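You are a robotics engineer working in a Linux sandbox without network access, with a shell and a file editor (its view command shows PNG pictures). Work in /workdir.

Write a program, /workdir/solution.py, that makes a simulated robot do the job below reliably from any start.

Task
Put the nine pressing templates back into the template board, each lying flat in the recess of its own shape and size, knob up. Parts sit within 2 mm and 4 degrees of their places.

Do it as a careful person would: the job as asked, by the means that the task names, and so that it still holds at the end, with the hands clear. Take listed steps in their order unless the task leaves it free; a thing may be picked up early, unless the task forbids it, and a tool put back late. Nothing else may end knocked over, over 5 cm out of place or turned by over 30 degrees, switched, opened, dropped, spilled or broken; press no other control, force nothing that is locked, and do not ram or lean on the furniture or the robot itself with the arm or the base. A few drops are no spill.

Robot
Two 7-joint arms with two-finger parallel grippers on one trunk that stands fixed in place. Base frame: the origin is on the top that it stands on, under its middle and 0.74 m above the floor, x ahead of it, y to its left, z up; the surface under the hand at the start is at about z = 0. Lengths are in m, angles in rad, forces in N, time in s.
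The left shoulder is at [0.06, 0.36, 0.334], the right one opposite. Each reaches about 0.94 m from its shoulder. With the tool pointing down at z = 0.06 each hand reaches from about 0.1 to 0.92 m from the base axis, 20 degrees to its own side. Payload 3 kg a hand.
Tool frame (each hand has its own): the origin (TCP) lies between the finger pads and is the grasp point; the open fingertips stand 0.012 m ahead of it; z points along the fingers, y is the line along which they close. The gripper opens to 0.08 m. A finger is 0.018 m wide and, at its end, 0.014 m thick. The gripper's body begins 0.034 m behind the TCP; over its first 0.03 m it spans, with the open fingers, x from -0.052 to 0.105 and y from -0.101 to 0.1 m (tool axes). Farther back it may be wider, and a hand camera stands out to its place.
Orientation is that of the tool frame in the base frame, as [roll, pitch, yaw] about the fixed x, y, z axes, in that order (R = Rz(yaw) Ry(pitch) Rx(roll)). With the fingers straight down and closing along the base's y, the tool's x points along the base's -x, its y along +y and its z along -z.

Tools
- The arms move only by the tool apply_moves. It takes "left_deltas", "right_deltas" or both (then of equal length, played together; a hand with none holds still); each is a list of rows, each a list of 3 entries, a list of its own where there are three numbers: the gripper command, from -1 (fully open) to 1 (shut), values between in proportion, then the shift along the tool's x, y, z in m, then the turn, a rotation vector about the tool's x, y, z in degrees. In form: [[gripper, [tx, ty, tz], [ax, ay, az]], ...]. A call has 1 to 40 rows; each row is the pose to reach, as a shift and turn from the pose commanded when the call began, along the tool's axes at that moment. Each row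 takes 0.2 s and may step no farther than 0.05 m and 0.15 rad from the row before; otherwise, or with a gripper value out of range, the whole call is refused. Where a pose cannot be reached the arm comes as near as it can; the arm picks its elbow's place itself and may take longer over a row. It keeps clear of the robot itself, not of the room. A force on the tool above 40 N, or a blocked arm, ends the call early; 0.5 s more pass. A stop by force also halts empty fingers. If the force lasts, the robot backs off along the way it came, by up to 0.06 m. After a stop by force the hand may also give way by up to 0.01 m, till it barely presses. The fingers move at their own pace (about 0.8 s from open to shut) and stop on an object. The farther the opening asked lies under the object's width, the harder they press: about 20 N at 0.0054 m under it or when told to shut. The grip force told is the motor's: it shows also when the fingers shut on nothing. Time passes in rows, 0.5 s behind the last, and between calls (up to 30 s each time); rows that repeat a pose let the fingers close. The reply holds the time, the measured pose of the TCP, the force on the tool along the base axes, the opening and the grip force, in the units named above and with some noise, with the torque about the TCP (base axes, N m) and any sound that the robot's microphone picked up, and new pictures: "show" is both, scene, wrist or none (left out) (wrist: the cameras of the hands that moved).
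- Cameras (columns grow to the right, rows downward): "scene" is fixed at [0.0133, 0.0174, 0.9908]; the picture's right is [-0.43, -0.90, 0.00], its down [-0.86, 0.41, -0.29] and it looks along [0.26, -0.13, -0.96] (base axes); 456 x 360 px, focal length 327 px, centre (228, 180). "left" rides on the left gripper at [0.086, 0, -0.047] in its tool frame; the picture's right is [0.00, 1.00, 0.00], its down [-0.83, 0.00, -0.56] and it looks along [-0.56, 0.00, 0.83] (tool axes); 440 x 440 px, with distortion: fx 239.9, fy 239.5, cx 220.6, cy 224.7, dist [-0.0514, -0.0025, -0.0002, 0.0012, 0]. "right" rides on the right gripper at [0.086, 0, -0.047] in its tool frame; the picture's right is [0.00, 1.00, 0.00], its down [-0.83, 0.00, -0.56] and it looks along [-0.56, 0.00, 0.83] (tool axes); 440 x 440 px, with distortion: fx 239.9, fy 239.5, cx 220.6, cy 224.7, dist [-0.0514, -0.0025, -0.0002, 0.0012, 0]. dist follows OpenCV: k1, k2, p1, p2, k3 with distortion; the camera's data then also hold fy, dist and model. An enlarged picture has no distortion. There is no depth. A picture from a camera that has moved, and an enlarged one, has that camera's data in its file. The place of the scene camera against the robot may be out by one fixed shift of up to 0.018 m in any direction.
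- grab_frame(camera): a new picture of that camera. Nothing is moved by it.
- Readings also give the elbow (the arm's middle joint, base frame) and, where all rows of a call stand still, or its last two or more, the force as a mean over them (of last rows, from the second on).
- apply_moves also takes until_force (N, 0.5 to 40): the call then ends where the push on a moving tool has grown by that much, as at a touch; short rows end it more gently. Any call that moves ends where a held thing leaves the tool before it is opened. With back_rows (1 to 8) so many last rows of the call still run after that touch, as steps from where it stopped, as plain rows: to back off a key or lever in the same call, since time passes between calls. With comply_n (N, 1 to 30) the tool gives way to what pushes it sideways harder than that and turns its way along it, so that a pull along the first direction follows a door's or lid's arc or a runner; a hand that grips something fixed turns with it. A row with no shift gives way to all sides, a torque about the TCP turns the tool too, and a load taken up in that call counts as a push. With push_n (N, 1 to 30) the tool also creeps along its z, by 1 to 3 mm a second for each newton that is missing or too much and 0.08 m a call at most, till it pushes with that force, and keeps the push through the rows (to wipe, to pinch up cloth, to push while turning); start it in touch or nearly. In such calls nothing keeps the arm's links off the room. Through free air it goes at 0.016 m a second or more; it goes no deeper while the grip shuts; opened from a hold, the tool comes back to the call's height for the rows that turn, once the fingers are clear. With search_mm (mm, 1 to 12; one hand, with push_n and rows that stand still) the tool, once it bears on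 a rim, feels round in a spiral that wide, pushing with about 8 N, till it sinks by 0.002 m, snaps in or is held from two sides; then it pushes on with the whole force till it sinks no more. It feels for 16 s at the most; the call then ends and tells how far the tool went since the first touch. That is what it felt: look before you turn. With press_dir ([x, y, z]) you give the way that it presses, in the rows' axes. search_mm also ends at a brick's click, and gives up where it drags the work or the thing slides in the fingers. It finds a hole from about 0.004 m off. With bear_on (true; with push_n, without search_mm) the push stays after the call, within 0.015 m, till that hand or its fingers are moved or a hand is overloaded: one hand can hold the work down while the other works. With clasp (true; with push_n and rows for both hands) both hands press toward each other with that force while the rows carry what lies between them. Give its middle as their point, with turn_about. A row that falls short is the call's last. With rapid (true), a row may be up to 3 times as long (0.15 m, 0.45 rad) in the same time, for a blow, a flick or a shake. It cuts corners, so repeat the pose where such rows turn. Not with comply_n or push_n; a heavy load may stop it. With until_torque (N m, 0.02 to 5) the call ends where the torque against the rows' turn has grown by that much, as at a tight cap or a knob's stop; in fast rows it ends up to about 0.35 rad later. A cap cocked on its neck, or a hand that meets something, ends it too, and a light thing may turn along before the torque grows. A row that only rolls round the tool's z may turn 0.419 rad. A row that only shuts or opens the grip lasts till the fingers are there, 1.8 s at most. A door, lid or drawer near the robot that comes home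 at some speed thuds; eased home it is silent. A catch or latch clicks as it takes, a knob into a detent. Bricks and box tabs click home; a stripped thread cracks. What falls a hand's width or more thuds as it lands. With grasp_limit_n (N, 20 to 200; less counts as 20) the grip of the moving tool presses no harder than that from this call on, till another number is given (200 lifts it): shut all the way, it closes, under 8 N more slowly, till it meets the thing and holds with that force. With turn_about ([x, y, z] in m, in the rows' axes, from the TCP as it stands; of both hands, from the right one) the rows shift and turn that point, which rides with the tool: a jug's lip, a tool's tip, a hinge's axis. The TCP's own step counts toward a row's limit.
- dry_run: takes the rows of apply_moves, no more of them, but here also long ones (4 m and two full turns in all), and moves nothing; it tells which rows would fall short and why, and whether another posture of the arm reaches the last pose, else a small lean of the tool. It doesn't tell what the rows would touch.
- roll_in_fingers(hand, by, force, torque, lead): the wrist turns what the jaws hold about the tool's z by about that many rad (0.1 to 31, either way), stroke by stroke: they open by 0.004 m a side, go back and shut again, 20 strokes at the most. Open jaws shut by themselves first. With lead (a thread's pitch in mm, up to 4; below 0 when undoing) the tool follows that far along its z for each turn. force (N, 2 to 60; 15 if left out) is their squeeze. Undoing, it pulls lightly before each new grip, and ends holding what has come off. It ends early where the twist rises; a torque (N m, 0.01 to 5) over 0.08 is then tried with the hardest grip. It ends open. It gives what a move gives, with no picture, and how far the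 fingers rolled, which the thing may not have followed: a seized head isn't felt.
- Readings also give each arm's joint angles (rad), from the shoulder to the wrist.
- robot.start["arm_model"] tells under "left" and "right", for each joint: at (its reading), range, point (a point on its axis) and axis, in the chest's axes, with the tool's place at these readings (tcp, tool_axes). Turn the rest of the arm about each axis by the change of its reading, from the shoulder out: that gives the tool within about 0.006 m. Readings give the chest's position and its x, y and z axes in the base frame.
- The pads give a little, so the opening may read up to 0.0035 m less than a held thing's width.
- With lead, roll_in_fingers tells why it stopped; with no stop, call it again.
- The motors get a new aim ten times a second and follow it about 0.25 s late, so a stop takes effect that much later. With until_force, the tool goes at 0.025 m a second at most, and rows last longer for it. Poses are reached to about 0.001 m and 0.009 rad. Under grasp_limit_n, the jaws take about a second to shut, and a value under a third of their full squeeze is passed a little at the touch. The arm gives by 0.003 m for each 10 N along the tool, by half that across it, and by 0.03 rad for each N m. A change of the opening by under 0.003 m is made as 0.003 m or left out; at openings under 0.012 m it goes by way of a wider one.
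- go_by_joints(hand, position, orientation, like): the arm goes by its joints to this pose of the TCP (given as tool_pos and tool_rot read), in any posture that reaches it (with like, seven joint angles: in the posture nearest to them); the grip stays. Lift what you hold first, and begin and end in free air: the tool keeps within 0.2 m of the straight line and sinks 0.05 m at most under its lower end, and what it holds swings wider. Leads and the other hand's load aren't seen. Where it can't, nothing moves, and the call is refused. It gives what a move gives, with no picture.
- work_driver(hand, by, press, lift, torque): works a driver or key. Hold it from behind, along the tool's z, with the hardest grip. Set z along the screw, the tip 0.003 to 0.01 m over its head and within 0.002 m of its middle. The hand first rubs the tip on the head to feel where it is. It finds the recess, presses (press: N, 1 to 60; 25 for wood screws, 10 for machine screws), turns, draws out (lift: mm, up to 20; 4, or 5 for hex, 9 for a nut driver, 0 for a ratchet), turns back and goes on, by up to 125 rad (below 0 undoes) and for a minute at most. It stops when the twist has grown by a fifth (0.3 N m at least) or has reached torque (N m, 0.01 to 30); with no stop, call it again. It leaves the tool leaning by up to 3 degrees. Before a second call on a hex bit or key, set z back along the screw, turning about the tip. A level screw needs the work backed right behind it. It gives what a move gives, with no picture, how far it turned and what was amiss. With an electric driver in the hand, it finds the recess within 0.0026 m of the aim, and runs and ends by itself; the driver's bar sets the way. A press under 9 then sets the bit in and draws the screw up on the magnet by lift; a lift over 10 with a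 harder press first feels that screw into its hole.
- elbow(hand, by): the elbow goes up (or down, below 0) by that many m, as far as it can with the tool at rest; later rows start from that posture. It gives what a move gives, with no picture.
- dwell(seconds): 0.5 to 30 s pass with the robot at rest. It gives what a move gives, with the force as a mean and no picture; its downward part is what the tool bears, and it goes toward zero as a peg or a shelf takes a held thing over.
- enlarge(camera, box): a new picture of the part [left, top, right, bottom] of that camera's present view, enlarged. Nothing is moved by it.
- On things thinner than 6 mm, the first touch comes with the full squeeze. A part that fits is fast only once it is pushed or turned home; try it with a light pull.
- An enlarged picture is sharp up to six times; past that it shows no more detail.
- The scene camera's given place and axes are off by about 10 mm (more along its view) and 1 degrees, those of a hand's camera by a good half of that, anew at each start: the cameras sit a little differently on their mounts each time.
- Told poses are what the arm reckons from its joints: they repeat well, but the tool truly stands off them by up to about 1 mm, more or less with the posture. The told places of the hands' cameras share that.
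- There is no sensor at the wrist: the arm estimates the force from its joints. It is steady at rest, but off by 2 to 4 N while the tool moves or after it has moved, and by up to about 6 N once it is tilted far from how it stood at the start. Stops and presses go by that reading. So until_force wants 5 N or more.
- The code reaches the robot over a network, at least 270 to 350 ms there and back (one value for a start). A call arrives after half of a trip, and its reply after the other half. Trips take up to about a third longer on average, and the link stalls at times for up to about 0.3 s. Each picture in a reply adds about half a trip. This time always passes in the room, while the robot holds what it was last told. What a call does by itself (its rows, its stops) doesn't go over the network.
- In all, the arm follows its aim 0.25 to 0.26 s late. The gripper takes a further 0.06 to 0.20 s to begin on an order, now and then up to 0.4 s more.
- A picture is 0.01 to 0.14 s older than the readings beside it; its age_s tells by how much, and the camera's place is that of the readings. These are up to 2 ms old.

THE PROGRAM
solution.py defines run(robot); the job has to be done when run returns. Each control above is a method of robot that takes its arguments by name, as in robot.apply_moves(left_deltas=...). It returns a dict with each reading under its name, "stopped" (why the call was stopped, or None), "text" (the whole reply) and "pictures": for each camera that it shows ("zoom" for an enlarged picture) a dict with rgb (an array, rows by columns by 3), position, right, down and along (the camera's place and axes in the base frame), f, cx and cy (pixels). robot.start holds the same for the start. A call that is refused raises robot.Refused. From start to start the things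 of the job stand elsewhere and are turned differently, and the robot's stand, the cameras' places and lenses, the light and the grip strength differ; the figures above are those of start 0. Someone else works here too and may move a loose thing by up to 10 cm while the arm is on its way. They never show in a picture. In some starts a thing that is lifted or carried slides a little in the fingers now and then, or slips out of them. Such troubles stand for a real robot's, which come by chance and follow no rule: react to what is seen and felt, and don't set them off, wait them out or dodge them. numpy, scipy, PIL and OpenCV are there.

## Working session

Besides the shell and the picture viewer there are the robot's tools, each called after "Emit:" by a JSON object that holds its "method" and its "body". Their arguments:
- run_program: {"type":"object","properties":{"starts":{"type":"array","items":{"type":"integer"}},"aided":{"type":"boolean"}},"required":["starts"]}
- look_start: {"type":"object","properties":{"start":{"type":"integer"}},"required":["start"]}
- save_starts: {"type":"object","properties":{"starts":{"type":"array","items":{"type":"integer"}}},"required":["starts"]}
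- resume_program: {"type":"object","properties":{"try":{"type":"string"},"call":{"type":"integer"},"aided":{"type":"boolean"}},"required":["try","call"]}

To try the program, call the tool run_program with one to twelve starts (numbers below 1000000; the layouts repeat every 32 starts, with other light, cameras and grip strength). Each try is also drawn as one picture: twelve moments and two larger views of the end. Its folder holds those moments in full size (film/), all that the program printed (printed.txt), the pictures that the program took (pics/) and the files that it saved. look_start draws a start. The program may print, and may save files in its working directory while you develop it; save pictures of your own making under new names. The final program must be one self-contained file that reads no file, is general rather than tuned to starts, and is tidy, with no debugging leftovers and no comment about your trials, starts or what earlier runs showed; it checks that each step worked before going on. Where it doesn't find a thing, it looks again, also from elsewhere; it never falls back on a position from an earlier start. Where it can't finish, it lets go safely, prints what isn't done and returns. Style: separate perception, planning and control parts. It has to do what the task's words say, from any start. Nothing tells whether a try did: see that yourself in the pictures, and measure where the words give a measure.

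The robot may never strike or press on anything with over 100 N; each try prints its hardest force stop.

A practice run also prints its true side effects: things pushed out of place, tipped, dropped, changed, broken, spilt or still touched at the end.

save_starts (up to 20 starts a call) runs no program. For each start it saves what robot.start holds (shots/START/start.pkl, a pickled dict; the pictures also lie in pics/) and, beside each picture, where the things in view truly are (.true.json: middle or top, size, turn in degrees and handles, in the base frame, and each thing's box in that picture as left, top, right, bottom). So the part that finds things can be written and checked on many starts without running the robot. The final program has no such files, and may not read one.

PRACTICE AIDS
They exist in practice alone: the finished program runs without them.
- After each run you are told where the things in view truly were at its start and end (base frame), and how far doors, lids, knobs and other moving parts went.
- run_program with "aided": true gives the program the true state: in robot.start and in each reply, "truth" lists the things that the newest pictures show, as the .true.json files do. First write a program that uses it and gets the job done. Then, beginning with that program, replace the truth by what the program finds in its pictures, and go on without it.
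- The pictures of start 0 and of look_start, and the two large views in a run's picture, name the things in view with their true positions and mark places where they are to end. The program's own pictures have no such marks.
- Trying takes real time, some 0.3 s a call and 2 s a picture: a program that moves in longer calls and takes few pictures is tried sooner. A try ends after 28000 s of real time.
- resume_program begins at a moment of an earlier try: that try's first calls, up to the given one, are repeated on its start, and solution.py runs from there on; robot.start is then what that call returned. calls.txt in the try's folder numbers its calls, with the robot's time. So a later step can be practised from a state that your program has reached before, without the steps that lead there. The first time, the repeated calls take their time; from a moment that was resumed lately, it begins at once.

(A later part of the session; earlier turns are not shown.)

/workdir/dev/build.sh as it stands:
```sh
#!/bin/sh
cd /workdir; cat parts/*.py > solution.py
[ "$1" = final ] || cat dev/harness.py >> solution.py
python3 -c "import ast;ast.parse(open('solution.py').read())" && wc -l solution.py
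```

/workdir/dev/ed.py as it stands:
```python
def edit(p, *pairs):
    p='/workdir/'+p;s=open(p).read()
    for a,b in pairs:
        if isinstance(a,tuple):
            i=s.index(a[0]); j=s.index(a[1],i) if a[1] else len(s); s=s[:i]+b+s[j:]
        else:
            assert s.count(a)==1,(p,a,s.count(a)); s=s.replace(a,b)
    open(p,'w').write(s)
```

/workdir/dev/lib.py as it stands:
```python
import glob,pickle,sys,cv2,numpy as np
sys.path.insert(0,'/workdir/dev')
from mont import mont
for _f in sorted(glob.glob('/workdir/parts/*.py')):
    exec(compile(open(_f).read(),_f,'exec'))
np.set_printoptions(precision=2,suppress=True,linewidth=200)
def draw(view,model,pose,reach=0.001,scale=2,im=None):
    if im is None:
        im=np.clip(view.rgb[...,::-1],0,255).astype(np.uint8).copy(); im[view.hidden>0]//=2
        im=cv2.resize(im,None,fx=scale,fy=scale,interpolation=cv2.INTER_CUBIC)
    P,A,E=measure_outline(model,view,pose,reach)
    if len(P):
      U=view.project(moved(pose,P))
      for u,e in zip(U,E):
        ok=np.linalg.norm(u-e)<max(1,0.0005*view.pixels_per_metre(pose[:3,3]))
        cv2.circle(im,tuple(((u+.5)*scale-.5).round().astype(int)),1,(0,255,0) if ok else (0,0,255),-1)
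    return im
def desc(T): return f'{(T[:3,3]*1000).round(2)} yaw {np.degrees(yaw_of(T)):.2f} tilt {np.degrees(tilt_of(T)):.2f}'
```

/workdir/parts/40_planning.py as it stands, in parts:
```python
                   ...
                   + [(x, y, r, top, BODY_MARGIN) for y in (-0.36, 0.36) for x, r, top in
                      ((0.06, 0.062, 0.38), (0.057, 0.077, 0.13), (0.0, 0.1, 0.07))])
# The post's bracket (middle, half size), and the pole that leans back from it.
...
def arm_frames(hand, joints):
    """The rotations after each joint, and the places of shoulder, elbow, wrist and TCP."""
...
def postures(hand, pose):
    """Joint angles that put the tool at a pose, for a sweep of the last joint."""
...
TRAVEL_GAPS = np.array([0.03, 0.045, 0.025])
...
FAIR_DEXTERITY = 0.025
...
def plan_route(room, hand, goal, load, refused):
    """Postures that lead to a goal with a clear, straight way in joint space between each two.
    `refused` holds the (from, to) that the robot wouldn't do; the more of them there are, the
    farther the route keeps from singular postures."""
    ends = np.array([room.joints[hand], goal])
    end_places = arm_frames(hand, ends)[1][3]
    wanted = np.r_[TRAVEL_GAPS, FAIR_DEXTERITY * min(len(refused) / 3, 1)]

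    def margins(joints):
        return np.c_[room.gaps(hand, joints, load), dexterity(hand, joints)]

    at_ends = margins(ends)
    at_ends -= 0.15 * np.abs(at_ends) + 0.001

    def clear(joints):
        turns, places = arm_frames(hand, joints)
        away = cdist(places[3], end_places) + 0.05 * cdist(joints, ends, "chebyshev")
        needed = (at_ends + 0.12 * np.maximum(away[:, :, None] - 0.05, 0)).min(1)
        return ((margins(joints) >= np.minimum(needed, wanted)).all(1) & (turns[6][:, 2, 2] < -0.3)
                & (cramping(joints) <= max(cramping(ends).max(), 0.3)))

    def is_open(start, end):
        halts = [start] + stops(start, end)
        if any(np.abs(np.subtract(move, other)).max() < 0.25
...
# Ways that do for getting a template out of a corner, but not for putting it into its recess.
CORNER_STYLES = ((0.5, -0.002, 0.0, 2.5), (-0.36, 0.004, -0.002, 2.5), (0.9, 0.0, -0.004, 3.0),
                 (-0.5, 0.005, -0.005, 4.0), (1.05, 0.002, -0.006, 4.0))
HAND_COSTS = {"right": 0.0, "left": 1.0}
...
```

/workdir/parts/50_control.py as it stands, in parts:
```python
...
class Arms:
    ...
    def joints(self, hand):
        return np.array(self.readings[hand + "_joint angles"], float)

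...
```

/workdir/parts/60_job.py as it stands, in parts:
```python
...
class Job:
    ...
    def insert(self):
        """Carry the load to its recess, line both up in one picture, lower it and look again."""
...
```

```bash
cd /workdir; cut -c1-190 runs/016_start20/notes.txt
```

```text
[11s c6 p-1] DRY right hand would fall short: row 3 (row 3: the arm would meet the robot's body; short by 0.063 m and 0.0 rad; no clear posture reaches the last pose from here)
[11s c6 p-1] right 0.35 (0.5, -0.002, 0, 0) 3 the arm would meet the robot's body r 0.168 gap -12.7 at [ 99.   12.  -40.    8.5] table 8.8
[11s c7 p-1] DRY right hand would fall short: row 3 (row 3: the arm would meet the robot's body; short by 0.036 m and 0.0 rad; no clear posture reaches the last pose from here; it does with 
[11s c7 p-1] right 0.35 (0.75, 0, -0.004, 0) 3 the arm would meet the robot's body r 0.141 gap -16.2 at [ 99.   12.  -40.    8.5] table 13.0
[11s c8 p-1] DRY right hand would fall short: row 3 (row 3: the arm would meet the robot's body; short by 0.02 m and 0.0 rad; no clear posture reaches the last pose from here; it does with t
[11s c8 p-1] right 0.35 (0.9, 0, -0.004, 0) 3 the arm would meet the robot's body r 0.125 gap -16.8 at [ 99.   12.  -40.    8.5] table 11.4
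[11s c9 p-1] DRY right hand would fall short: row 3 (row 3: the arm would meet the robot's body; short by 0.015 m and 0.0 rad; no clear posture reaches the last pose from here; it does with 
[11s c9 p-1] right 0.35 (0.95, 0, -0.005, 0) 3 the arm would meet the robot's body r 0.120 gap -15.8 at [ 99.  -12.  -40.    8.5] table 8.5
[11s c10 p-1] DRY right hand would fall short: row 3 (row 3: the arm would meet the robot's body; short by 0.009 m and 0.0 rad; no clear posture reaches the last pose from here; it does with
[11s c10 p-1] right 0.35 (1.0, 0.002, -0.006, 0) 3 the arm would meet the robot's body r 0.114 gap -16.6 at [ 99.  -12.  -40.    8.5] table 7.3
[11s c11 p-1] right 0.35 (1.05, 0.002, -0.006, 0) None None r 0.105 gap -20.0 at [ 99.  -12.  -40.    8.5] table 3.9
[11s c12 p-1] right 0.35 (1.1, 0.003, -0.006, 0) None None r 0.105 gap -14.8 at [ 99.  -12.  -40.    8.5] table 1.4
[15s c13 p-1] posture off [0.68 0.02 0.13 2.8  0.   1.23 0.  ] [-0.35  0.    0.35  0.   -0.   -0.    0.01]
[18s c15 p-1] DRY right hand would fall short: row 3 (row 3: the arm would meet the robot's body; short by 0.061 m and 0.0 rad; no clear posture reaches the last pose from here)
[18s c15 p-1] right 1.25 (0.5, -0.002, 0, 0) 3 the arm would meet the robot's body r 0.166 gap -14.7 at [ 99.  -12.  -40.    8.5] table 8.8
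[18s c16 p-1] DRY right hand would fall short: row 3 (row 3: the arm would meet the robot's body; short by 0.035 m and 0.0 rad; no clear posture reaches the last pose from here; it does with
[18s c16 p-1] right 1.25 (0.75, 0, -0.004, 0) 3 the arm would meet the robot's body r 0.140 gap -17.2 at [ 99.   12.  -40.    8.5] table 13.0
[18s c17 p-1] DRY right hand would fall short: row 3 (row 3: the arm would meet the robot's body; short by 0.019 m and 0.0 rad; no clear posture reaches the last pose from here; it does with
[18s c17 p-1] right 1.25 (0.9, 0, -0.004, 0) 3 the arm would meet the robot's body r 0.124 gap -17.8 at [ 99.  -12.  -40.    8.5] table 11.4
[18s c18 p-1] DRY right hand would fall short: row 3 (row 3: the arm would meet the robot's body; short by 0.013 m and 0.0 rad; no clear posture reaches the last pose from here; it does with
[18s c18 p-1] right 1.25 (0.95, 0, -0.005, 0) 3 the arm would meet the robot's body r 0.118 gap -17.7 at [ 99.  -12.  -40.    8.5] table 8.5
[18s c19 p-1] DRY right hand would fall short: row 3 (row 3: the arm would meet the robot's body; short by 0.007 m and 0.0 rad; no clear posture reaches the last pose from here; it does with
[18s c19 p-1] right 1.25 (1.0, 0.002, -0.006, 0) 3 the arm would meet the robot's body r 0.112 gap -18.6 at [ 99.  -12.  -40.    8.5] table 7.3
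[18s c20 p-1] right 1.25 (1.05, 0.002, -0.006, 0) None None r 0.105 gap -20.0 at [ 99.  -12.  -40.    8.5] table 3.9
[18s c21 p-1] right 1.25 (1.1, 0.003, -0.006, 0) None None r 0.105 gap -14.8 at [ 99.  -12.  -40.    8.5] table 1.4
[23s c23 p-1] DRY right hand would fall short: row 3 (row 3: the arm would meet the robot's body; short by 0.06 m and 0.0 rad; no clear posture reaches the last pose from here)
[23s c23 p-1] right 1.57 (0.5, -0.002, 0, 0) 3 the arm would meet the robot's body r 0.165 gap -15.7 at [ 99.   12.  -40.    8.5] table 8.8
[23s c24 p-1] DRY right hand would fall short: row 3 (row 3: the arm would meet the robot's body; short by 0.032 m and 0.0 rad; no clear posture reaches the last pose from here; it does with
[23s c24 p-1] right 1.57 (0.75, 0, -0.004, 0) 3 the arm would meet the robot's body r 0.137 gap -20.2 at [ 99.   12.  -40.    8.5] table 13.0
[23s c25 p-1] DRY right hand would fall short: row 3 (row 3: the arm would meet the robot's body; short by 0.016 m and 0.0 rad; no clear posture reaches the last pose from here; it does with
[23s c25 p-1] right 1.57 (0.9, 0, -0.004, 0) 3 the arm would meet the robot's body r 0.121 gap -20.8 at [ 99.  -12.  -40.    8.5] table 11.4
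[23s c26 p-1] DRY right hand would fall short: row 3 (row 3: the arm would meet the robot's body; short by 0.01 m and 0.0 rad; no clear posture reaches the last pose from here; it does with 
[23s c26 p-1] right 1.57 (0.95, 0, -0.005, 0) 3 the arm would meet the robot's body r 0.115 gap -20.7 at [ 99.   12.  -40.    8.5] table 8.5
[23s c27 p-1] DRY right hand would fall short: row 2, 3 (row 2: the arm would meet the robot's body; short by 0.004 m and 0.0 rad; no clear posture reaches the last pose from here; it does w
[23s c27 p-1] right 1.57 (1.0, 0.002, -0.006, 0) 2 the arm would meet the robot's body r 0.109 gap -24.4 at [ 0. 26.  2. 10.] table 7.3
[23s c28 p-1] DRY right hand would fall short: row 2 (row 2: the arm would meet the robot's body; short by 0.015 m and 0.0 rad; another posture of the arm reaches the last pose)
[23s c28 p-1] right 1.57 (1.05, 0.002, -0.006, 0) 2 the arm would meet the robot's body r 0.120 gap -13.6 at [ 0. 26.  2. 10.] table 3.9
[23s c29 p-1] DRY right hand would fall short: row 2, 3 (row 2: the arm would meet the robot's body; short by 0.022 m and 0.0 rad; another posture of the arm reaches the last pose)
[23s c29 p-1] right 1.57 (1.1, 0.003, -0.006, 0) 2 the arm would meet the robot's body r 0.127 gap -11.7 at [   0.    0. -250.   45.] table 1.4
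[32s c33 p-1] DRY right hand would fall short: row 3 (row 3: the arm would meet the robot's body; short by 0.053 m and 0.0 rad; no clear posture reaches the last pose from here; it does with
[32s c33 p-1] right -0.94 (0.5, -0.002, 0, 0) 3 the arm would meet the robot's body r 0.158 gap -22.7 at [ 99.  -12.  -40.    8.5] table 8.8
[32s c34 p-1] DRY right hand would fall short: row 3 (row 3: the arm would meet the robot's body; short by 0.025 m and 0.0 rad; no clear posture reaches the last pose from here; it does with
[32s c34 p-1] right -0.94 (0.75, 0, -0.004, 0) 3 the arm would meet the robot's body r 0.130 gap -27.1 at [ 99.  -12.  -40.    8.5] table 13.0
[32s c35 p-1] DRY right hand would fall short: row 3 (row 3: the arm would meet the robot's body; short by 0.01 m and 0.0 rad; no clear posture reaches the last pose from here; it does with 
[32s c35 p-1] right -0.94 (0.9, 0, -0.004, 0) 3 the arm would meet the robot's body r 0.115 gap -26.8 at [ 99.  -12.  -40.    8.5] table 11.4
[32s c36 p-1] right -0.94 (0.95, 0, -0.005, 0) None None r 0.105 gap -30.6 at [ 99.  -12.  -40.    8.5] table 8.5
[32s c37 p-1] right -0.94 (1.0, 0.002, -0.006, 0) None None r 0.105 gap -25.5 at [ 99.  -12.  -40.    8.5] table 7.3
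[32s c38 p-1] right -0.94 (1.05, 0.002, -0.006, 0) None None r 0.105 gap -20.0 at [ 99.  -12.  -40.    8.5] table 3.9
[32s c39 p-1] right -0.94 (1.1, 0.003, -0.006, 0) None None r 0.105 gap -14.8 at [ 99.   12.  -40.    8.5] table 1.4
[42s c43 p-1] DRY left hand would fall short: row 3 (row 3: the arm would meet the robot's body; short by 0.042 m and 0.0 rad; no clear posture reaches the last pose from here)
[42s c43 p-1] left 0.35 (-0.2, 0, 0, 0) 3 the arm would meet the robot's body r 0.147 gap -1.6 at [-40. -10. -51.  13.] table 9.5
[42s c44 p-1] DRY left hand would fall short: row 3 (row 3: the arm would meet the robot's body; short by 0.029 m and 0.0 rad; no clear posture reaches the last pose from here; it does with 
[42s c44 p-1] left 0.35 (-0.36, 0.004, -0.002, 0) 3 the arm would meet the robot's body r 0.134 gap -0.6 at [-40.  10. -51.  13.] table 10.1
[42s c45 p-1] DRY left hand would fall short: row 3 (row 3: the arm would meet the robot's body; short by 0.022 m and 0.0 rad; no clear posture reaches the last pose from here; it does with 
[42s c45 p-1] left 0.35 (-0.45, 0.005, -0.005, 0) 3 the arm would meet the robot's body r 0.127 gap 0.3 at [-40.  10. -51.  13.] table 8.3
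[42s c46 p-1] DRY left hand would fall short: row 3 (row 3: the arm would meet the robot's body; short by 0.018 m and 0.0 rad; no clear posture reaches the last pose from here; it does with 
[42s c46 p-1] left 0.35 (-0.5, 0.005, -0.005, 0) 3 the arm would meet the robot's body r 0.123 gap -0.4 at [-40. -10. -51.  13.] table 2.6
[47s c49 p-1] DRY left hand would fall short: row 3 (row 3: the arm would meet the robot's body; short by 0.044 m and 0.0 rad; no clear posture reaches the last pose from here)
[47s c49 p-1] left 1.2 (-0.2, 0, 0, 0) 3 the arm would meet the robot's body r 0.149 gap 0.3 at [-40. -10. -51.  13.] table 9.5
[47s c50 p-1] DRY left hand would fall short: row 3 (row 3: the arm would meet the robot's body; short by 0.029 m and 0.0 rad; no clear posture reaches the last pose from here; it does with 
[47s c50 p-1] left 1.2 (-0.36, 0.004, -0.002, 0) 3 the arm would meet the robot's body r 0.134 gap -0.6 at [-40.  10. -51.  13.] table 10.1
[47s c51 p-1] DRY left hand would fall short: row 3 (row 3: the arm would meet the robot's body; short by 0.022 m and 0.0 rad; no clear posture reaches the last pose from here; it does with 
[47s c51 p-1] left 1.2 (-0.45, 0.005, -0.005, 0) 3 the arm would meet the robot's body r 0.127 gap 0.3 at [-40.  10. -51.  13.] table 8.3
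[47s c52 p-1] DRY left hand would fall short: row 3 (row 3: the arm would meet the robot's body; short by 0.019 m and 0.0 rad; no clear posture reaches the last pose from here; it does with 
[47s c52 p-1] left 1.2 (-0.5, 0.005, -0.005, 0) 3 the arm would meet the robot's body r 0.124 gap 0.5 at [-40.  10. -51.  13.] table 2.6
[55s c55 p-1] ## Not done: small pocket, medium pocket, large pocket, red collar, round pocket, green collar, cuff, placket, flap
```

```bash
cd /workdir; python3 - <<'E'
import sys; sys.path.insert(0,'dev')
from ed import edit
edit('parts/40_planning.py',
("(0.057, 0.077, 0.13)","(0.057, 0.077, 0.09)"),
("""CORNER_STYLES = ((0.5, -0.002, 0.0, 2.5), (-0.36, 0.004, -0.002, 2.5), (0.9, 0.0, -0.004, 3.0),
                 (-0.5, 0.005, -0.005, 4.0), (1.05, 0.002, -0.006, 4.0))""",
"""CORNER_STYLES = ((0.5, -0.002, 0.0, 2.0), (0.85, 0.0, -0.003, 2.0), (-0.36, 0.004, -0.002, 2.5),
                 (1.0, 0.002, -0.005, 3.0), (-0.48, 0.005, -0.005, 4.0))"""),
('''    """Postures that lead to a goal with a clear, straight way in joint space between each two.
    `refused` holds the (from, to) that the robot wouldn't do; the more of them there are, the
    farther the route keeps from singular postures."""
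    ends = np.array([room.joints[hand], goal])
    end_places = arm_frames(hand, ends)[1][3]
    wanted = np.r_[TRAVEL_GAPS, FAIR_DEXTERITY * min(len(refused) / 3, 1)]
''','''    """Postures that lead to a goal with a clear, straight way in joint space between each two.
    `refused` holds the (from, to) that the robot wouldn't do; the more of them there are, the
    farther the route keeps from singular postures, if it can."""
    for caution in range(min(len(refused), 3), -1, -1):
        route = search_route(room, hand, goal, load, refused, FAIR_DEXTERITY * caution / 3)
        if route:
            return route
    return None


def search_route(room, hand, goal, load, refused, least_dexterity):
    ends = np.array([room.joints[hand], goal])
    end_places = arm_frames(hand, ends)[1][3]
    wanted = np.r_[TRAVEL_GAPS, least_dexterity]
'''))
E
sed -n 148,156p parts/40_planning.py; grep -n "turns\[6\]\[:, 2, 2\]" parts/40_planning.py; (python3 dev/t8.py 12 13 20 25 > /tmp/a.txt &  python3 dev/t8.py 6 24 1 5 > /tmp/b.txt; wait); cut -c1-200 /tmp/a.txt /tmp/b.txt
```

```text
# Gaps to: things measured by stereo; the table, the board and the knobs; the robot itself.
LEAST_GAPS = np.array([0.005, 0.002, 0.003])
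TRAVEL_GAPS = np.array([0.03, 0.045, 0.025])
EASY_GAPS = np.array([0.05, 0.008, 0.035])
FAIR_DEXTERITY = 0.025


def other_hand(hand):
317:        return ((margins(joints) >= np.minimum(needed, wanted)).all(1) & (turns[6][:, 2, 2] < -0.3)
start 12 [ 0.32 -0.45] 9
   flap     [ 0.13 -0.46] 8.7 right lean 1.0 SPOT [-0.78  0.27 -0.29  2.57  0.12  1.31 -0.05] [45.31  5.84 10.91] 1 2 2 0.5 4.5
start 13 [ 0.38 -0.1 ] 9
   large po [ 0.06 -0.22] 7.9 right lean 1.0 SPOT [0.68 0.29 0.48 2.59 0.06 1.28 0.18] [32.32  7.18  0.49] 1 2 2 0.8 5.5
start 20 [ 0.4  -0.12] 9
   large po [ 0.18 -0.32] 7.0 right lean 1.0 SPOT [0.2  0.26 0.09 2.58 0.   1.3  0.03] [12.55  5.29 10.7 ] 1 2 2 0.8 4.3
start 25 [ 0.4  -0.09] 9
   placket  [ 0.1  -0.24] 7.0 right lean 1.0 SPOT [0.74 0.27 0.31 2.58 0.02 1.3  0.1 ] [28.31  7.18  4.32] 2 1 1 0.8 4.4
start 6 [ 0.4  -0.42] 8
   large po [ 0.17 -0.49] 5.6 right lean 0.2  [-1.02  0.2   0.41  2.75  2.81 -0.42  0.03] [25.89  7.45  4.62] 2 3 4 1.5 14.1
   flap     [ 0.21 -0.38] 7.4 right lean 0.2  [ 0.53  0.22 -0.76  2.79 -2.8  -0.42 -0.4 ] [22.13  7.45  3.18] 2 3 4 1.0 4.3
start 24 [ 0.4  -0.14] 9
   medium p [ 0.09 -0.  ] 6.6 right lean 1.0 SPOT [0.58 0.54 0.42 2.16 0.4  1.32 0.45] [20.47  7.01 10.21] 2 1 1 1.1 4.4
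   large po [ 0.19 -0.36] 6.3 right lean 1.0 SPOT [ 0.01  0.27 -0.    2.55  0.01  1.32  0.  ] [10.64  7.18 11.52] 1 2 2 0.9 4.7
start 1 [ 0.41 -0.11] 9
start 5 [ 0.35 -0.1 ] 9
   large po [ 0.2  -0.35] 5.7 right lean 0.85 SPOT [-0.52  0.1   0.12  2.78  0.26  1.1   0.1 ] [8.71 7.72 6.89] 1 2 2 1.3 4.0
```

```bash
cd /workdir; sh dev/build.sh; cat > dev/sum.sh <<'E'
#!/bin/sh
# summary of runs: sh dev/sum.sh 017
cd /workdir
for d in runs/$1_start*; do echo "== $d: $(grep -c 'in its recess' $d/notes.txt) seated, $(tail -1 $d/notes.txt | cut -c1-90)"; grep -E '##|REFUSED|DRY|Traceback|Error|spot \[|None \(|False|posture off' $d/notes.txt | grep -vE 'in its recess|spot None|All templates' | cut -c1-${2:-150}; done
E
```

```text
2150 solution.py
```

Emit:
{"method": "run_program", "body": {"starts": [12,13,20,6], "aided": true}}

```text
start 12: the program ran to its end; ended at 2419 s after 1238 calls; force stops 7, the hardest at 88 N; side effects: none; picture: runs/017_start12/film.png
truly, at the start (base frame, m): template board middle [0.315, -0.454, 0.01], turned -92.0 degrees; cuff template middle [0.426, -0.705, 0.012], turned -86.0 degrees; placket template middle [0.129, -0.141, 0.012], turned 2.0 degrees; flap template middle [0.133, -0.464, 0.012], turned 64.0 degrees; red collar template middle [0.07, -0.608, 0.012], turned 21.0 degrees; round pocket template middle [0.446, -0.251, 0.012], turned -6.0 degrees; green collar template middle [0.322, -0.215, 0.012], turned 98.0 degrees; small pocket template middle [0.181, -0.655, 0.012], turned 18.0 degrees; medium pocket template middle [0.245, -0.237, 0.012], turned -119.0 degrees; large pocket template middle [0.291, -0.665, 0.012], turned 106.0 degrees; cone stand leaflet middle [0.586, 0.11, 0.133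], turned -90.0 degrees; cone cup middle [0.412, -0.035, 0.007], turned -90.0 degrees; cone cup middle [0.412, -0.123, 0.007], turned -90.0 degrees; felt pad middle [0.303, -0.041, 0.021], turned -90.0 degrees; cone stand base middle [0.354, 0.11, 0.024], turned -90.0 degrees; felt pad middle [0.303, -0.109, 0.021], turned -90.0 degrees
truly, at the end (base frame, m): template board middle [0.315, -0.454, 0.01], turned -92.0 degrees; cuff template middle [0.244, -0.365, 0.026], turned -92.0 degrees; placket template middle [0.241, -0.453, 0.026], turned -92.0 degrees; flap template middle [0.353, -0.614, 0.013], turned 1.0 degrees; red collar template middle [0.316, -0.367, 0.026], turned -92.0 degrees; round pocket template middle [0.315, -0.454, 0.026], turned -92.0 degrees; green collar template middle [0.312, -0.542, 0.026], turned -92.0 degrees; small pocket template middle [0.391, -0.369, 0.026], turned -91.0 degrees; medium pocket template middle [0.388, -0.457, 0.026], turned -92.0 degrees; large pocket template middle [0.386, -0.544, 0.026], turned -91.0 degrees; template leaflet middle [0.591, -0.465, 0.133], turned -90.0 degrees
e force on the tool passed its limit at 45 N (the readings are from after the stop); the commanded pose is now the measured one
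placket: in its recess
flap: the fingers are empty
flap: it has left the fingers
on the way to a viewpoint: no route was found
on the way to a viewpoint: no route was found
flap: it isn't seen where it was
on the way to a viewpoint: no route was found
flap: it isn't seen where it was
flap: it isn't seen where it was
flap: it wasn't found
cuff: no way to take it was found
cuff: it isn't seen where it was
cuff: no way to take it was found
cuff: it isn't seen where it was
cuff: it isn't seen where it was
cuff: no way to take it was found
cuff: it isn't seen where it was
on the way to a viewpoint: the move was stopped: stopped (left hand): the force on the tool passed its limit at 67 N (the readings are from after the stop); the commanded pose is now the measured one
on the way to a viewpoint: the move was stopped: stopped (left hand): the force on the tool passed its limit at 40 N (the readings are from after the stop); the commanded pose is now the measured one
cuff: no way to take it was found
flap: it isn't seen where it was
flap: it isn't seen where it was
flap: it isn't seen where it was
flap: it isn't seen where it was
flap: it isn't seen where it was
flap: it isn't seen where it was
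flap: it isn't seen where it was
flap: it isn't seen where it was
cuff: the move was stopped: stopped (left hand): the force on the tool passed its limit at 88 N (the readings are from after the stop); the commanded pose is now the measured one
cuff: the move was stopped: stopped (left hand): the force on the tool passed its limit at 40 N (the readings are from after the stop); the commanded pose is now the measured one
cuff: it isn't seen where it was
cuff: no way to take it was found
cuff: it isn't seen where it was
cuff: no way to take it was found
cuff: it isn't seen where it was
cuff: it isn't seen where it was
on the way to a viewpoint: the move was stopped: stopped (left hand): the force on the tool passed its limit at 60 N (the readings are from after the stop); the commanded pose is now the measured one
on the way to a viewpoint: the move was stopped: stopped (left hand): the force on the tool passed its limit at 40 N (the readings are from after the stop); the commanded pose is now the measured one
flap: it isn't seen where it was
flap: it isn't seen where it was
flap: it isn't seen where it was
flap: it wasn't found
Not done: cuff, flap

start 13: the program ran to its end; ended at 652 s after 384 calls; force stops 0; side effects: none; picture: runs/017_start13/film.png
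truly, at the start (base frame, m): template board middle [0.378, -0.097, 0.01], turned -97.0 degrees; cuff template middle [0.413, -0.325, 0.012], turned -50.0 degrees; placket template middle [0.105, 0.093, 0.012], turned -101.0 degrees; flap template middle [0.16, -0.212, 0.012], turned -11.0 degrees; red collar template middle [0.265, -0.31, 0.012], turned -169.0 degrees; round pocket template middle [0.395, 0.134, 0.012], turned -160.0 degrees; green collar template middle [0.28, 0.105, 0.012], turned -92.0 degrees; small pocket template middle [0.336, -0.38, 0.012], turned 11.0 degrees; medium pocket template middle [0.194, -0.116, 0.012], turned -26.0 degrees; large pocket template middle [0.057, -0.223, 0.012], turned -33.0 degrees; brass punch middle [0.498, -0.5, 0.038], turned -90.0 degrees; black punch middle [0.498, -0.55, 0.038], turned -90.0 degrees; black die middle [0.446, -0.5, 0.024], turned -90.0 degrees; template leaflet middle [0.641, -0.115, 0.133], turned -90.0 degrees; punch block middle [0.472, -0.525, 0.012], turned -90.0 degrees; brass die middle [0.446, -0.55, 0.024], turned -90.0 degrees
truly, at the end (base frame, m): template board middle [0.378, -0.097, 0.01], turned -97.0 degrees; cuff template middle [0.316, 0.0, 0.026], turned -97.0 degrees; placket template middle [0.304, -0.087, 0.026], turned -97.0 degrees; flap template middle [0.292, -0.175, 0.026], turned -97.0 degrees; red collar template middle [0.387, -0.011, 0.026], turned -97.0 degrees; round pocket template middle [0.378, -0.096, 0.026], turned -98.0 degrees; green collar template middle [0.365, -0.182, 0.026], turned -97.0 degrees; small pocket template middle [0.462, -0.019, 0.026], turned -97.0 degrees; medium pocket template middle [0.451, -0.105, 0.026], turned -97.0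 degrees; large pocket template middle [0.44, -0.193, 0.026], turned -98.0 degrees; black punch middle [0.498, -0.55, 0.038], turned -90.0 degrees; brass punch middle [0.498, -0.5, 0.038], turned -90.0 degrees; brass die middle [0.446, -0.55, 0.024], turned -90.0 degrees; black die middle [0.446, -0.5, 0.024], turned -90.0 degrees; punch block middle [0.472, -0.525, 0.012], turned -90.0 degrees; slug pan middle [0.345, -0.614, 0.007], turned -96.0 degrees
round pocket: in its recess
cuff: in its recess
green collar: in its recess
placket: in its recess
medium pocket: in its recess
small pocket: the move was stopped: stopped (left hand): the held thing left the tool; the commanded pose is now the measured one
small pocket: it has left the fingers
small pocket: in its recess
red collar: in its recess
flap: in its recess
large pocket: the fingers are empty
large pocket: it has left the fingers
large pocket: in its recess
All templates are in their recesses.

start 20: the program ran to its end; ended at 626 s after 379 calls; force stops 0; side effects: none; picture: runs/017_start20/film.png
truly, at the start (base frame, m): template board middle [0.399, -0.123, 0.01], turned -88.0 degrees; cuff template middle [0.543, -0.394, 0.012], turned -4.0 degrees; placket template middle [0.151, -0.06, 0.012], turned 68.0 degrees; flap template middle [0.26, 0.067, 0.012], turned -95.0 degrees; red collar template middle [0.193, -0.207, 0.012], turned -100.0 degrees; round pocket template middle [0.495, 0.075, 0.012], turned 2.0 degrees; green collar template middle [0.367, 0.113, 0.012], turned -166.0 degrees; small pocket template middle [0.443, -0.358, 0.012], turned 5.0 degrees; medium pocket template middle [0.207, 0.158, 0.012], turned 167.0 degrees; large pocket template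 middle [0.176, -0.318, 0.012], turned 175.0 degrees; brass punch middle [0.498, -0.5, 0.038], turned -90.0 degrees; black punch middle [0.498, -0.55, 0.038], turned -90.0 degrees; template leaflet middle [0.64, -0.102, 0.133], turned -92.0 degrees; black die middle [0.446, -0.5, 0.024], turned -90.0 degrees; punch block middle [0.472, -0.525, 0.012], turned -90.0 degrees; brass die middle [0.446, -0.55, 0.024], turned -90.0 degrees
truly, at the end (base frame, m): template board middle [0.399, -0.123, 0.01], turned -88.0 degrees; cuff template middle [0.322, -0.037, 0.026], turned -88.0 degrees; placket template middle [0.326, -0.126, 0.026], turned -88.0 degrees; flap template middle [0.328, -0.214, 0.026], turned -88.0 degrees; red collar template middle [0.395, -0.037, 0.026], turned -88.0 degrees; round pocket template middle [0.399, -0.124, 0.026], turned -88.0 degrees; green collar template middle [0.401, -0.21, 0.026], turned -88.0 degrees; small pocket template middle [0.471, -0.032, 0.026], turned -88.0 degrees; medium pocket template middle [0.473, -0.12, 0.026], turned -88.0 degrees; large pocket template middle [0.476, -0.209, 0.026], turned -88.0 degrees; black punch middle [0.498, -0.55, 0.038], turned -90.0 degrees; brass punch middle [0.498, -0.5, 0.038], turned -90.0 degrees; brass die middle [0.446, -0.55, 0.024], turned -90.0 degrees; black die middle [0.446, -0.5, 0.024], turned -90.0 degrees; punch block middle [0.472, -0.525, 0.012], turned -90.0 degrees; slug pan middle [0.345, -0.614, 0.007], turned -96.0 degrees
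green collar: in its recess
medium pocket: in its recess
small pocket: it stayed 4.4 mm above its seat
small pocket: in its recess
round pocket: in its recess
flap: in its recess
placket: it stayed 5.9 mm above its seat
placket: in its recess
red collar: in its recess
large pocket: in its recess
cuff: it stayed 5.5 mm above its seat
cuff: in its recess
All templates are in their recesses.

start 6: the program ran to its end; ended at 691 s after 391 calls; force stops 0; side effects: none; picture: runs/017_start6/film.png
truly, at the start (base frame, m): template board middle [0.402, -0.417, 0.01], turned -92.0 degrees; cuff template middle [0.555, -0.685, 0.012], turned 47.0 degrees; flap template middle [0.212, -0.376, 0.012], turned -39.0 degrees; red collar template middle [0.13, -0.613, 0.012], turned 81.0 degrees; round pocket template middle [0.492, -0.174, 0.012], turned -133.0 degrees; green collar template middle [0.378, -0.172, 0.012], turned 133.0 degrees; small pocket template middle [0.294, -0.629, 0.012], turned 68.0 degrees; medium pocket template middle [0.285, -0.195, 0.012], turned 63.0 degrees; large pocket template middle [0.173, -0.487, 0.012], turned 132.0 degrees; cone cup middle [0.462, -0.073, 0.007], turned -90.0 degrees; cone cup middle [0.462, 0.015, 0.007], turned -90.0 degrees; felt pad middle [0.353, -0.059, 0.021], turned -90.0 degrees; felt pad middle [0.353, 0.009, 0.021], turned -90.0 degrees; cone stand leaflet middle [0.636, 0.16, 0.133], turned -90.0 degrees; pad peg board middle [0.327, -0.025, 0.013], turned -90.0 degrees; template leaflet middle [0.641, -0.415, 0.133], turned -90.0 degrees
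truly, at the end (base frame, m): template board middle [0.402, -0.417, 0.01], turned -92.0 degrees; cuff template middle [0.332, -0.326, 0.026], turned -93.0 degrees; placket template middle [0.328, -0.414, 0.026], turned -93.0 degrees; flap template middle [0.324, -0.502, 0.026], turned -92.0 degrees; red collar template middle [0.405, -0.329, 0.026], turned -92.0 degrees; round pocket template middle [0.402, -0.417, 0.026], turned -92.0 degrees; green collar template middle [0.397, -0.504, 0.026], turned -92.0 degrees; small pocket template middle [0.479, -0.332, 0.026], turned -92.0 degrees; medium pocket template middle [0.475, -0.42, 0.026], turned -92.0 degrees; large pocket template middle [0.471, -0.508, 0.026], turned -92.0 degrees
green collar: in its recess
small pocket: in its recess
round pocket: in its recess
medium pocket: no route was found
medium pocket: in its recess
red collar: in its recess
cuff: in its recess
large pocket: in its recess
flap: in its recess
placket: in its recess
All templates are in their recesses.
```

```bash
cd /workdir; grep -vE 'fit_grip|sight_board|fit_seated' runs/017_start12/notes.txt | cut -c1-210 | head -110
```

```text
[82s c59 p18] calibrate_mount [-1.8  5.3  0.2] [ 0.   0.6 -0.6] board [ 314.6 -454.2   19. ] y-91.6 t0.0 [(0.83, 695), (0.88, 672), (0.73, 608), (0.75, 533), (0.76, 636), (0.73, 610)] (0.8s)
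[110s c68 p21] calibrate_mount [-2.6  5.1  0.4] [ 0.   0.6 -0.6] board [ 314.7 -455.    18.9] y-91.7 t0.0 [(0.82, 659), (0.73, 609), (0.67, 538), (0.83, 695), (0.75, 579), (0.73, 610)] (1.2s)
[110s c68 p21] search small pocket [ 180.5 -655.3    1.9] y17.9 t0.3 (2.1s)
[110s c68 p21] search medium pocket [ 244.7 -237.8    0.4] y-119.1 t0.2 (2.3s)
[110s c68 p21] search large pocket [ 289.7 -665.1    1.5] y106.1 t0.3 (1.6s)
[110s c68 p21] search red collar [  69.3 -608.6    0.1] y21.2 t0.5 (2.3s)
[110s c68 p21] search round pocket [ 445.7 -251.2    0.2] y-5.5 t0.5 (1.2s)
[110s c68 p21] search green collar [ 320.4 -214.1    0.5] y97.4 t0.4 (0.6s)
[110s c68 p21] search cuff [ 425.5 -705.4    0.5] y-86.0 t0.6 (2.4s)
[110s c68 p21] search placket [ 128.  -142.2    1.1] y0.9 t0.1 (4.4s)
[110s c68 p21] search flap [ 132.3 -463.7    0.7] y64.2 t0.4 (0.7s)
[110s c68 p21] plan flap inf None lean 0.00 spot None (0.3s)
[110s c68 p21] plan large pocket 0.3 right lean 0.00 spot None (0.4s)
[148s c72 p22] refit_template large pocket sup 1.00 n134 [ 289.7 -665.2    1.2] y105.8 t0.0 TRUE [ 291. -665.   12.] y106.0 t0 (0.0s)
[174s c88 p24] stopped apply_moves stopped in row 7 (right hand): the force on the tool changed by as much as was a
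[174s c88 p24] lower height 0.4 off [0.  0.1 0.4] [ 0.  -0.   0.3] F[-0.5, 1.1, 0.6] q[-0.53  0.27  0.01  2.76 -0.05  0.11 -0.62] (13.5s)
[180s c92 p25] is_seated large pocket True sup 1.00 n134 [-0.1  0.2  0.5] [0.  0.  0.4] tilt 0.1 TRUE [ 386. -544.   26.] y-91.0 t0 (0.0s)
[180s c92 p25] ## large pocket: in its recess
[180s c92 p25] plan small pocket 1.4 right lean 0.00 spot None (1.4s)
[187s c95 p26] refit_template small pocket sup 0.98 n88 [ 181.2 -654.9    0.6] y18.0 t0.0 TRUE [ 181. -655.   12.] y18.0 t0 (0.1s)
[198s c102 p26] ## small pocket: the fingers didn't close on the knob
[202s c104 p26] plan small pocket 1.3 right lean 0.00 spot None (1.3s)
[206s c107 p27] refit_template small pocket None (0.0s)
[208s c109 p28] search small pocket [  96.7 -661.4   -0.2] y22.8 t0.4 (1.4s)
[208s c109 p28] refit_template small pocket sup 0.99 n83 [  96.7 -661.5   -0.1] y22.9 t0.0 TRUE [  98. -662.   12.] y23.0 t0 (0.0s)
[208s c109 p28] ## small pocket: it doesn't lie where it was seen before
[208s c109 p28] plan small pocket 2.4 right lean 0.00 spot None (2.6s)
[221s c114 p29] refit_template small pocket sup 0.99 n89 [  96.8 -661.5    0.7] y22.8 t0.0 TRUE [  98. -662.   12.] y23.0 t0 (0.1s)
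[232s c122 p30] REFUSED go_by_joints it found no way there; nothing moved
[232s c122 p30] plan_route right refused 1 stops 4 from [-0.65  0.41 -0.99  2.54 -2.36 -0.49 -1.66] to [ 0.   -0.07 -0.03  2.94  0.    0.27 -0.52] (0.2s)
[236s c124 p30] REFUSED go_by_joints it found no way there; nothing moved
[236s c124 p30] plan_route right refused 2 stops 4 from [ 0.07  0.33 -1.28  2.48 -1.94 -0.41 -0.68] to [ 0.   -0.07 -0.03  2.94  0.    0.27 -0.52] (1.3s)
[240s c126 p30] REFUSED go_by_joints it found no way there; nothing moved
[240s c126 p30] plan_route right refused 3 stops 3 from [ 0.38  0.56 -1.6   2.18 -2.08 -0.3  -0.09] to [ 0.   -0.07 -0.03  2.94  0.    0.27 -0.52] (1.0s)
[243s c128 p30] REFUSED go_by_joints it found no way there; nothing moved
[243s c128 p30] plan_route right refused 4 stops 4 from [ 0.38  0.64 -1.66  2.18 -2.37 -0.45  0.51] to [ 0.   -0.07 -0.03  2.94  0.    0.27 -0.52] (0.7s)
[246s c130 p30] REFUSED go_by_joints it found no way there; nothing moved
[246s c130 p30] plan_route right refused 5 stops 3 from [ 0.41  0.66 -1.84  2.07 -2.39 -0.39  0.44] to [ 0.   -0.07 -0.03  2.94  0.    0.27 -0.52] (0.1s)
[264s c141 p31] stopped apply_moves stopped in row 8 (right hand): the force on the tool changed by as much as was a
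[264s c141 p31] lower height -0.5 off [-0.   0.1 -0.5] [-0.1  0.3  0.1] F[-1.0, 0.3, 0.2] q[-0.    0.22  0.01  2.89  0.17  0.04 -0.65] (14.9s)
[270s c145 p32] is_seated small pocket True sup 0.98 n87 [-0.1 -0.4  0.2] [ 0.1 -0.   0.2] tilt 0.4 TRUE [ 391. -369.   26.] y-91.0 t0 (0.1s)
[270s c145 p32] ## small pocket: in its recess
[270s c145 p32] plan green collar 2.6 right lean 0.25 spot None (2.8s)
[277s c148 p33] refit_template green collar sup 1.00 n122 [ 321.  -213.6    0.9] y98.5 t0.0 TRUE [ 322. -215.   12.] y98.0 t0 (0.1s)
[305s c166 p35] stopped apply_moves stopped in row 8 (right hand): the force on the tool changed by as much as was a
[305s c166 p35] lower height 1.1 off [0.6 0.3 1.1] [ 0.2 -0.  -0. ] F[-1.5, 0.4, 0.5] q[-0.97  0.2   0.34  2.84  0.67  0.27  0.48] (9.8s)
[311s c170 p36] is_seated green collar True sup 0.98 n120 [ 0.8  0.  -0.2] [ 0.  -0.  -0.1] tilt 0.8 TRUE [ 312. -542.   26.] y-92.0 t0 (0.0s)
[311s c170 p36] ## green collar: in its recess
[311s c170 p36] plan round pocket 2.8 right lean 0.00 spot None (1.2s)
[317s c173 p37] refit_template round pocket sup 1.00 n126 [ 446.2 -251.5    1.3] y-5.6 t0.0 TRUE [ 446. -251.   12.] y-6.0 t0 (0.0s)
[336s c185 p38] REFUSED go_by_joints it found no way there; nothing moved
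[336s c185 p38] plan_route right refused 1 stops 3 from [ 0.56 -0.44 -0.64  2.75 -0.8   0.24 -2.  ] to [ 0.51  0.28 -1.02  2.62 -2.58 -0.44 -2.9 ] (0.5s)
[339s c187 p38] REFUSED go_by_joints it found no way there; nothing moved
[339s c187 p38] plan_route right refused 2 stops 4 from [ 0.68 -0.64 -0.74  2.71 -0.94  0.47 -2.76] to [ 0.51  0.28 -1.02  2.62 -2.58 -0.44 -2.9 ] (0.9s)
[350s c190 p38] posture off [-0.07  0.04 -0.29  2.5  -2.69 -0.46 -2.38] [-0.22  0.    0.23 -0.   -0.02 -0.    0.03]
[363s c199 p39] stopped apply_moves stopped in row 8 (right hand): the force on the tool changed by as much as was a
[363s c199 p39] lower height 0.5 off [-0.2 -0.1  0.5] [-0.2  0.  -0.1] F[-0.9, 0.6, 1.5] q[ 0.02  0.39 -0.57  2.63 -2.3  -0.27 -3.23] (13.0s)
[369s c203 p40] is_seated round pocket True sup 1.00 n126 [ 0.1 -0.2  0.1] [ 0. -0.  0.] tilt 0.1 TRUE [ 315. -454.   26.] y-92.0 t0 (0.0s)
[369s c203 p40] ## round pocket: in its recess
[369s c203 p40] plan medium pocket 2.9 right lean 0.25 spot None (2.3s)
[375s c206 p41] refit_template medium pocket sup 1.00 n117 [ 244.6 -237.9    1.7] y-119.2 t0.0 TRUE [ 245. -237.   12.] y-119.0 t0 (0.1s)
[390s c217 p42] REFUSED go_by_joints it found no way there; nothing moved
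[390s c217 p42] plan_route right refused 1 stops 4 from [ 0.52  0.24 -0.37  2.69 -2.52 -0.47 -2.9 ] to [-0.04  0.05 -0.23  2.69 -0.    0.65 -0.07] (1.4s)
[395s c218 p42] stopped go_by_joints stopped (right hand): the held thing left the tool; the commanded pose is now th
[395s c218 p42] ## medium pocket: the move was stopped: stopped (right hand): the held thing left the tool; the commanded pose is now the measured one
[395s c218 p42] ## medium pocket: it has left the fingers
[406s c224 p43] search medium pocket [411.9 -21.8   1. ] y-70.9 t0.1 (0.2s)
[406s c224 p43] plan medium pocket 2.8 right lean 0.00 spot None (1.1s)
[413s c228 p44] refit_template medium pocket sup 1.00 n117 [414.1 -23.7  14.4] y-71.1 t0.0 TRUE [414. -23.  25.] y-71.0 t0 (0.1s)
[413s c228 p44] ## medium pocket: it doesn't lie where it was seen before
[413s c228 p44] plan medium pocket 2.3 right lean 0.00 spot None (0.8s)
[418s c231 p45] refit_template medium pocket sup 1.00 n117 [413.9 -23.6  14.5] y-71.1 t0.0 TRUE [414. -23.  25.] y-71.0 t0 (0.0s)
[444s c248 p47] lower height 0.2 off [-0.5  0.3  0.2] [ 0.1 -0.1 -0. ] F[1.8, 0.7, 3.6] q[-0.17  0.23 -0.07  2.86  0.15  0.06 -1.06] (15.0s)
[450s c252 p48] is_seated medium pocket True sup 0.99 n116 [ 0.4 -0.2  0.2] [ 0.1 -0.  -0.2] tilt 0.4 TRUE [ 388. -457.   26.] y-92.0 t0 (0.1s)
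[450s c252 p48] ## medium pocket: in its recess
[450s c252 p48] plan red collar 4.3 right lean 0.00 spot None (5.4s)
[465s c257 p49] refit_template red collar sup 1.00 n111 [  67.9 -607.5    0.3] y21.2 t0.0 TRUE [  70. -608.   12.] y21.0 t0 (0.0s)
[496s c275 p51] stopped apply_moves stopped in row 8 (right hand): the force on the tool changed by as much as was a
[496s c275 p51] lower height -0.8 off [-0.4  0.1 -0.8] [ 0.1  0.2 -0.1] F[-1.8, -0.6, 3.1] q[ 0.31  0.35 -0.58  2.72 -2.13 -0.23  1.23] (7.5s)
[501s c279 p52] is_seated red collar True sup 0.97 n108 [-0.1 -0.5  0.3] [0.  0.1 0.1] tilt 0.6 TRUE [ 316. -367.   26.] y-92.0 t0 (0.0s)
[501s c279 p52] ## red collar: in its recess
[501s c279 p52] plan cuff 5.0 right lean 0.25 spot None (2.5s)
[512s c283 p53] refit_template cuff sup 1.00 n130 [ 425.9 -705.     1.2] y-85.8 t0.0 TRUE [ 426. -705.   12.] y-86.0 t0 (0.1s)
[530s c293 p54] REFUSED go_by_joints it found no way there; nothing moved
[530s c293 p54] plan_route right refused 1 stops 2 from [-0.2   0.14 -0.17  2.59  1.35 -0.04 -2.56] to [ 0.06  0.17  0.24  2.72  2.79 -0.49 -3.35] (2.4s)
[530s c294 p54] REFUSED go_by_joints it found no way there; nothing moved
[530s c294 p54] plan_route right refused 2 stops 4 from [-0.2   0.14 -0.17  2.59  1.35 -0.04 -2.56] to [ 0.06  0.17  0.24  2.72  2.79 -0.49 -3.35] (4.6s)
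[530s c295 p54] REFUSED go_by_joints it found no way there; nothing moved
[530s c295 p54] plan_route right refused 3 stops 4 from [-0.2   0.14 -0.17  2.59  1.35 -0.04 -2.56] to [ 0.06  0.17  0.24  2.72  2.79 -0.49 -3.35] (2.7s)
[548s c298 p54] posture off [ 0.04 -0.4   0.    2.3   2.79 -0.42 -3.35] [ 0.19 -0.01 -0.11  0.03 -0.23 -0.02  0.24]
[548s c299 p54] REFUSED go_by_joints it found no way there; nothing moved
[548s c299 p54] plan_route right refused 4 stops 2 from [ 0.23 -0.41 -0.11  2.33  2.56 -0.45 -3.11] to [ 0.06  0.17  0.24  2.72  2.79 -0.49 -3.35] (0.0s)
[563s c309 p55] stopped apply_moves stopped in row 8 (right hand): the force on the tool changed by as much as was a
[563s c309 p55] lower height 0.9 off [0.4 0.5 0.9] [-0.  -0.1  0.2] F[-1.4, 1.4, 1.6] q[ 0.17  0.38  0.2   2.75  2.47 -0.3  -2.96] (14.5s)
[569s c313 p56] is_seated cuff False sup 0.82 n107 [ 0.2  0.8 -0.1] [ 0.  -0.1  0.1] tilt 3.1 TRUE [ 244. -365.   26.] y-92.0 t0 (0.1s)
[569s c313 p56] refit_template cuff sup 0.95 n123 [ 243.8 -365.3   15. ] y-91.5 t0.0 TRUE [ 244. -365.   26.] y-92.0 t0 (0.1s)
[569s c313 p56] plan cuff 4.3 left lean 0.20 spot None (2.7s)
[588s c322 p58] REFUSED go_by_joints it found no way there; nothing moved
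[588s c322 p58] plan_route left refused 1 stops 3 from [ 0.89 -0.27  0.6   2.45 -0.05  0.59  0.58] to [1.01 0.05 0.22 2.16 0.74 0.64 0.38] (0.1s)
[595s c327 p59] calibrate_mount [ 5.2  0.  -4.7] [0.1 0.1 0.2] board [ 315.  -455.7   18.6] y-91.3 t0.0 [(0.74, 259), (0.76, 284), (0.84, 309)] (0.1s)
[608s c333 p60] is_seated cuff False sup 1.00 n113 [0.2 0.3 0.6] [ 0.1 -0.2  0. ] tilt 1.0 TRUE [ 244. -365.   26.] y-92.0 t0 (0.0s)
[608s c333 p60] refit_template cuff None (0.1s)
[610s c335 p61] search cuff None (5.2s)
[610s c335 p61] ## cuff: it isn't seen where it was
[622s c338 p62] search cuff [ 244.2 -365.     2.6] y-88.8 t0.1 (1.9s)
[622s c338 p62] plan cuff inf None lean 0.00 spot None (0.1s)
[628s c341 p63] refit_template cuff sup 0.82 n107 [ 244.1 -365.5   19. ] y-90.7 t6.9 TRUE [ 244. -365.   26.] y-92.0 t0 (0.0s)
[630s c343 p64] search cuff [ 245.3 -365.8   21.4] y-91.4 t0.2 (4.0s)
[630s c343 p64] refit_template cuff sup 0.94 n122 [ 245.4 -366.2   22.1] y-91.0 t5.3 TRUE [ 244. -365.   26.] y-92.0 t0 (0.1s)
[630s c343 p64] ## cuff: no way to take it was found
```

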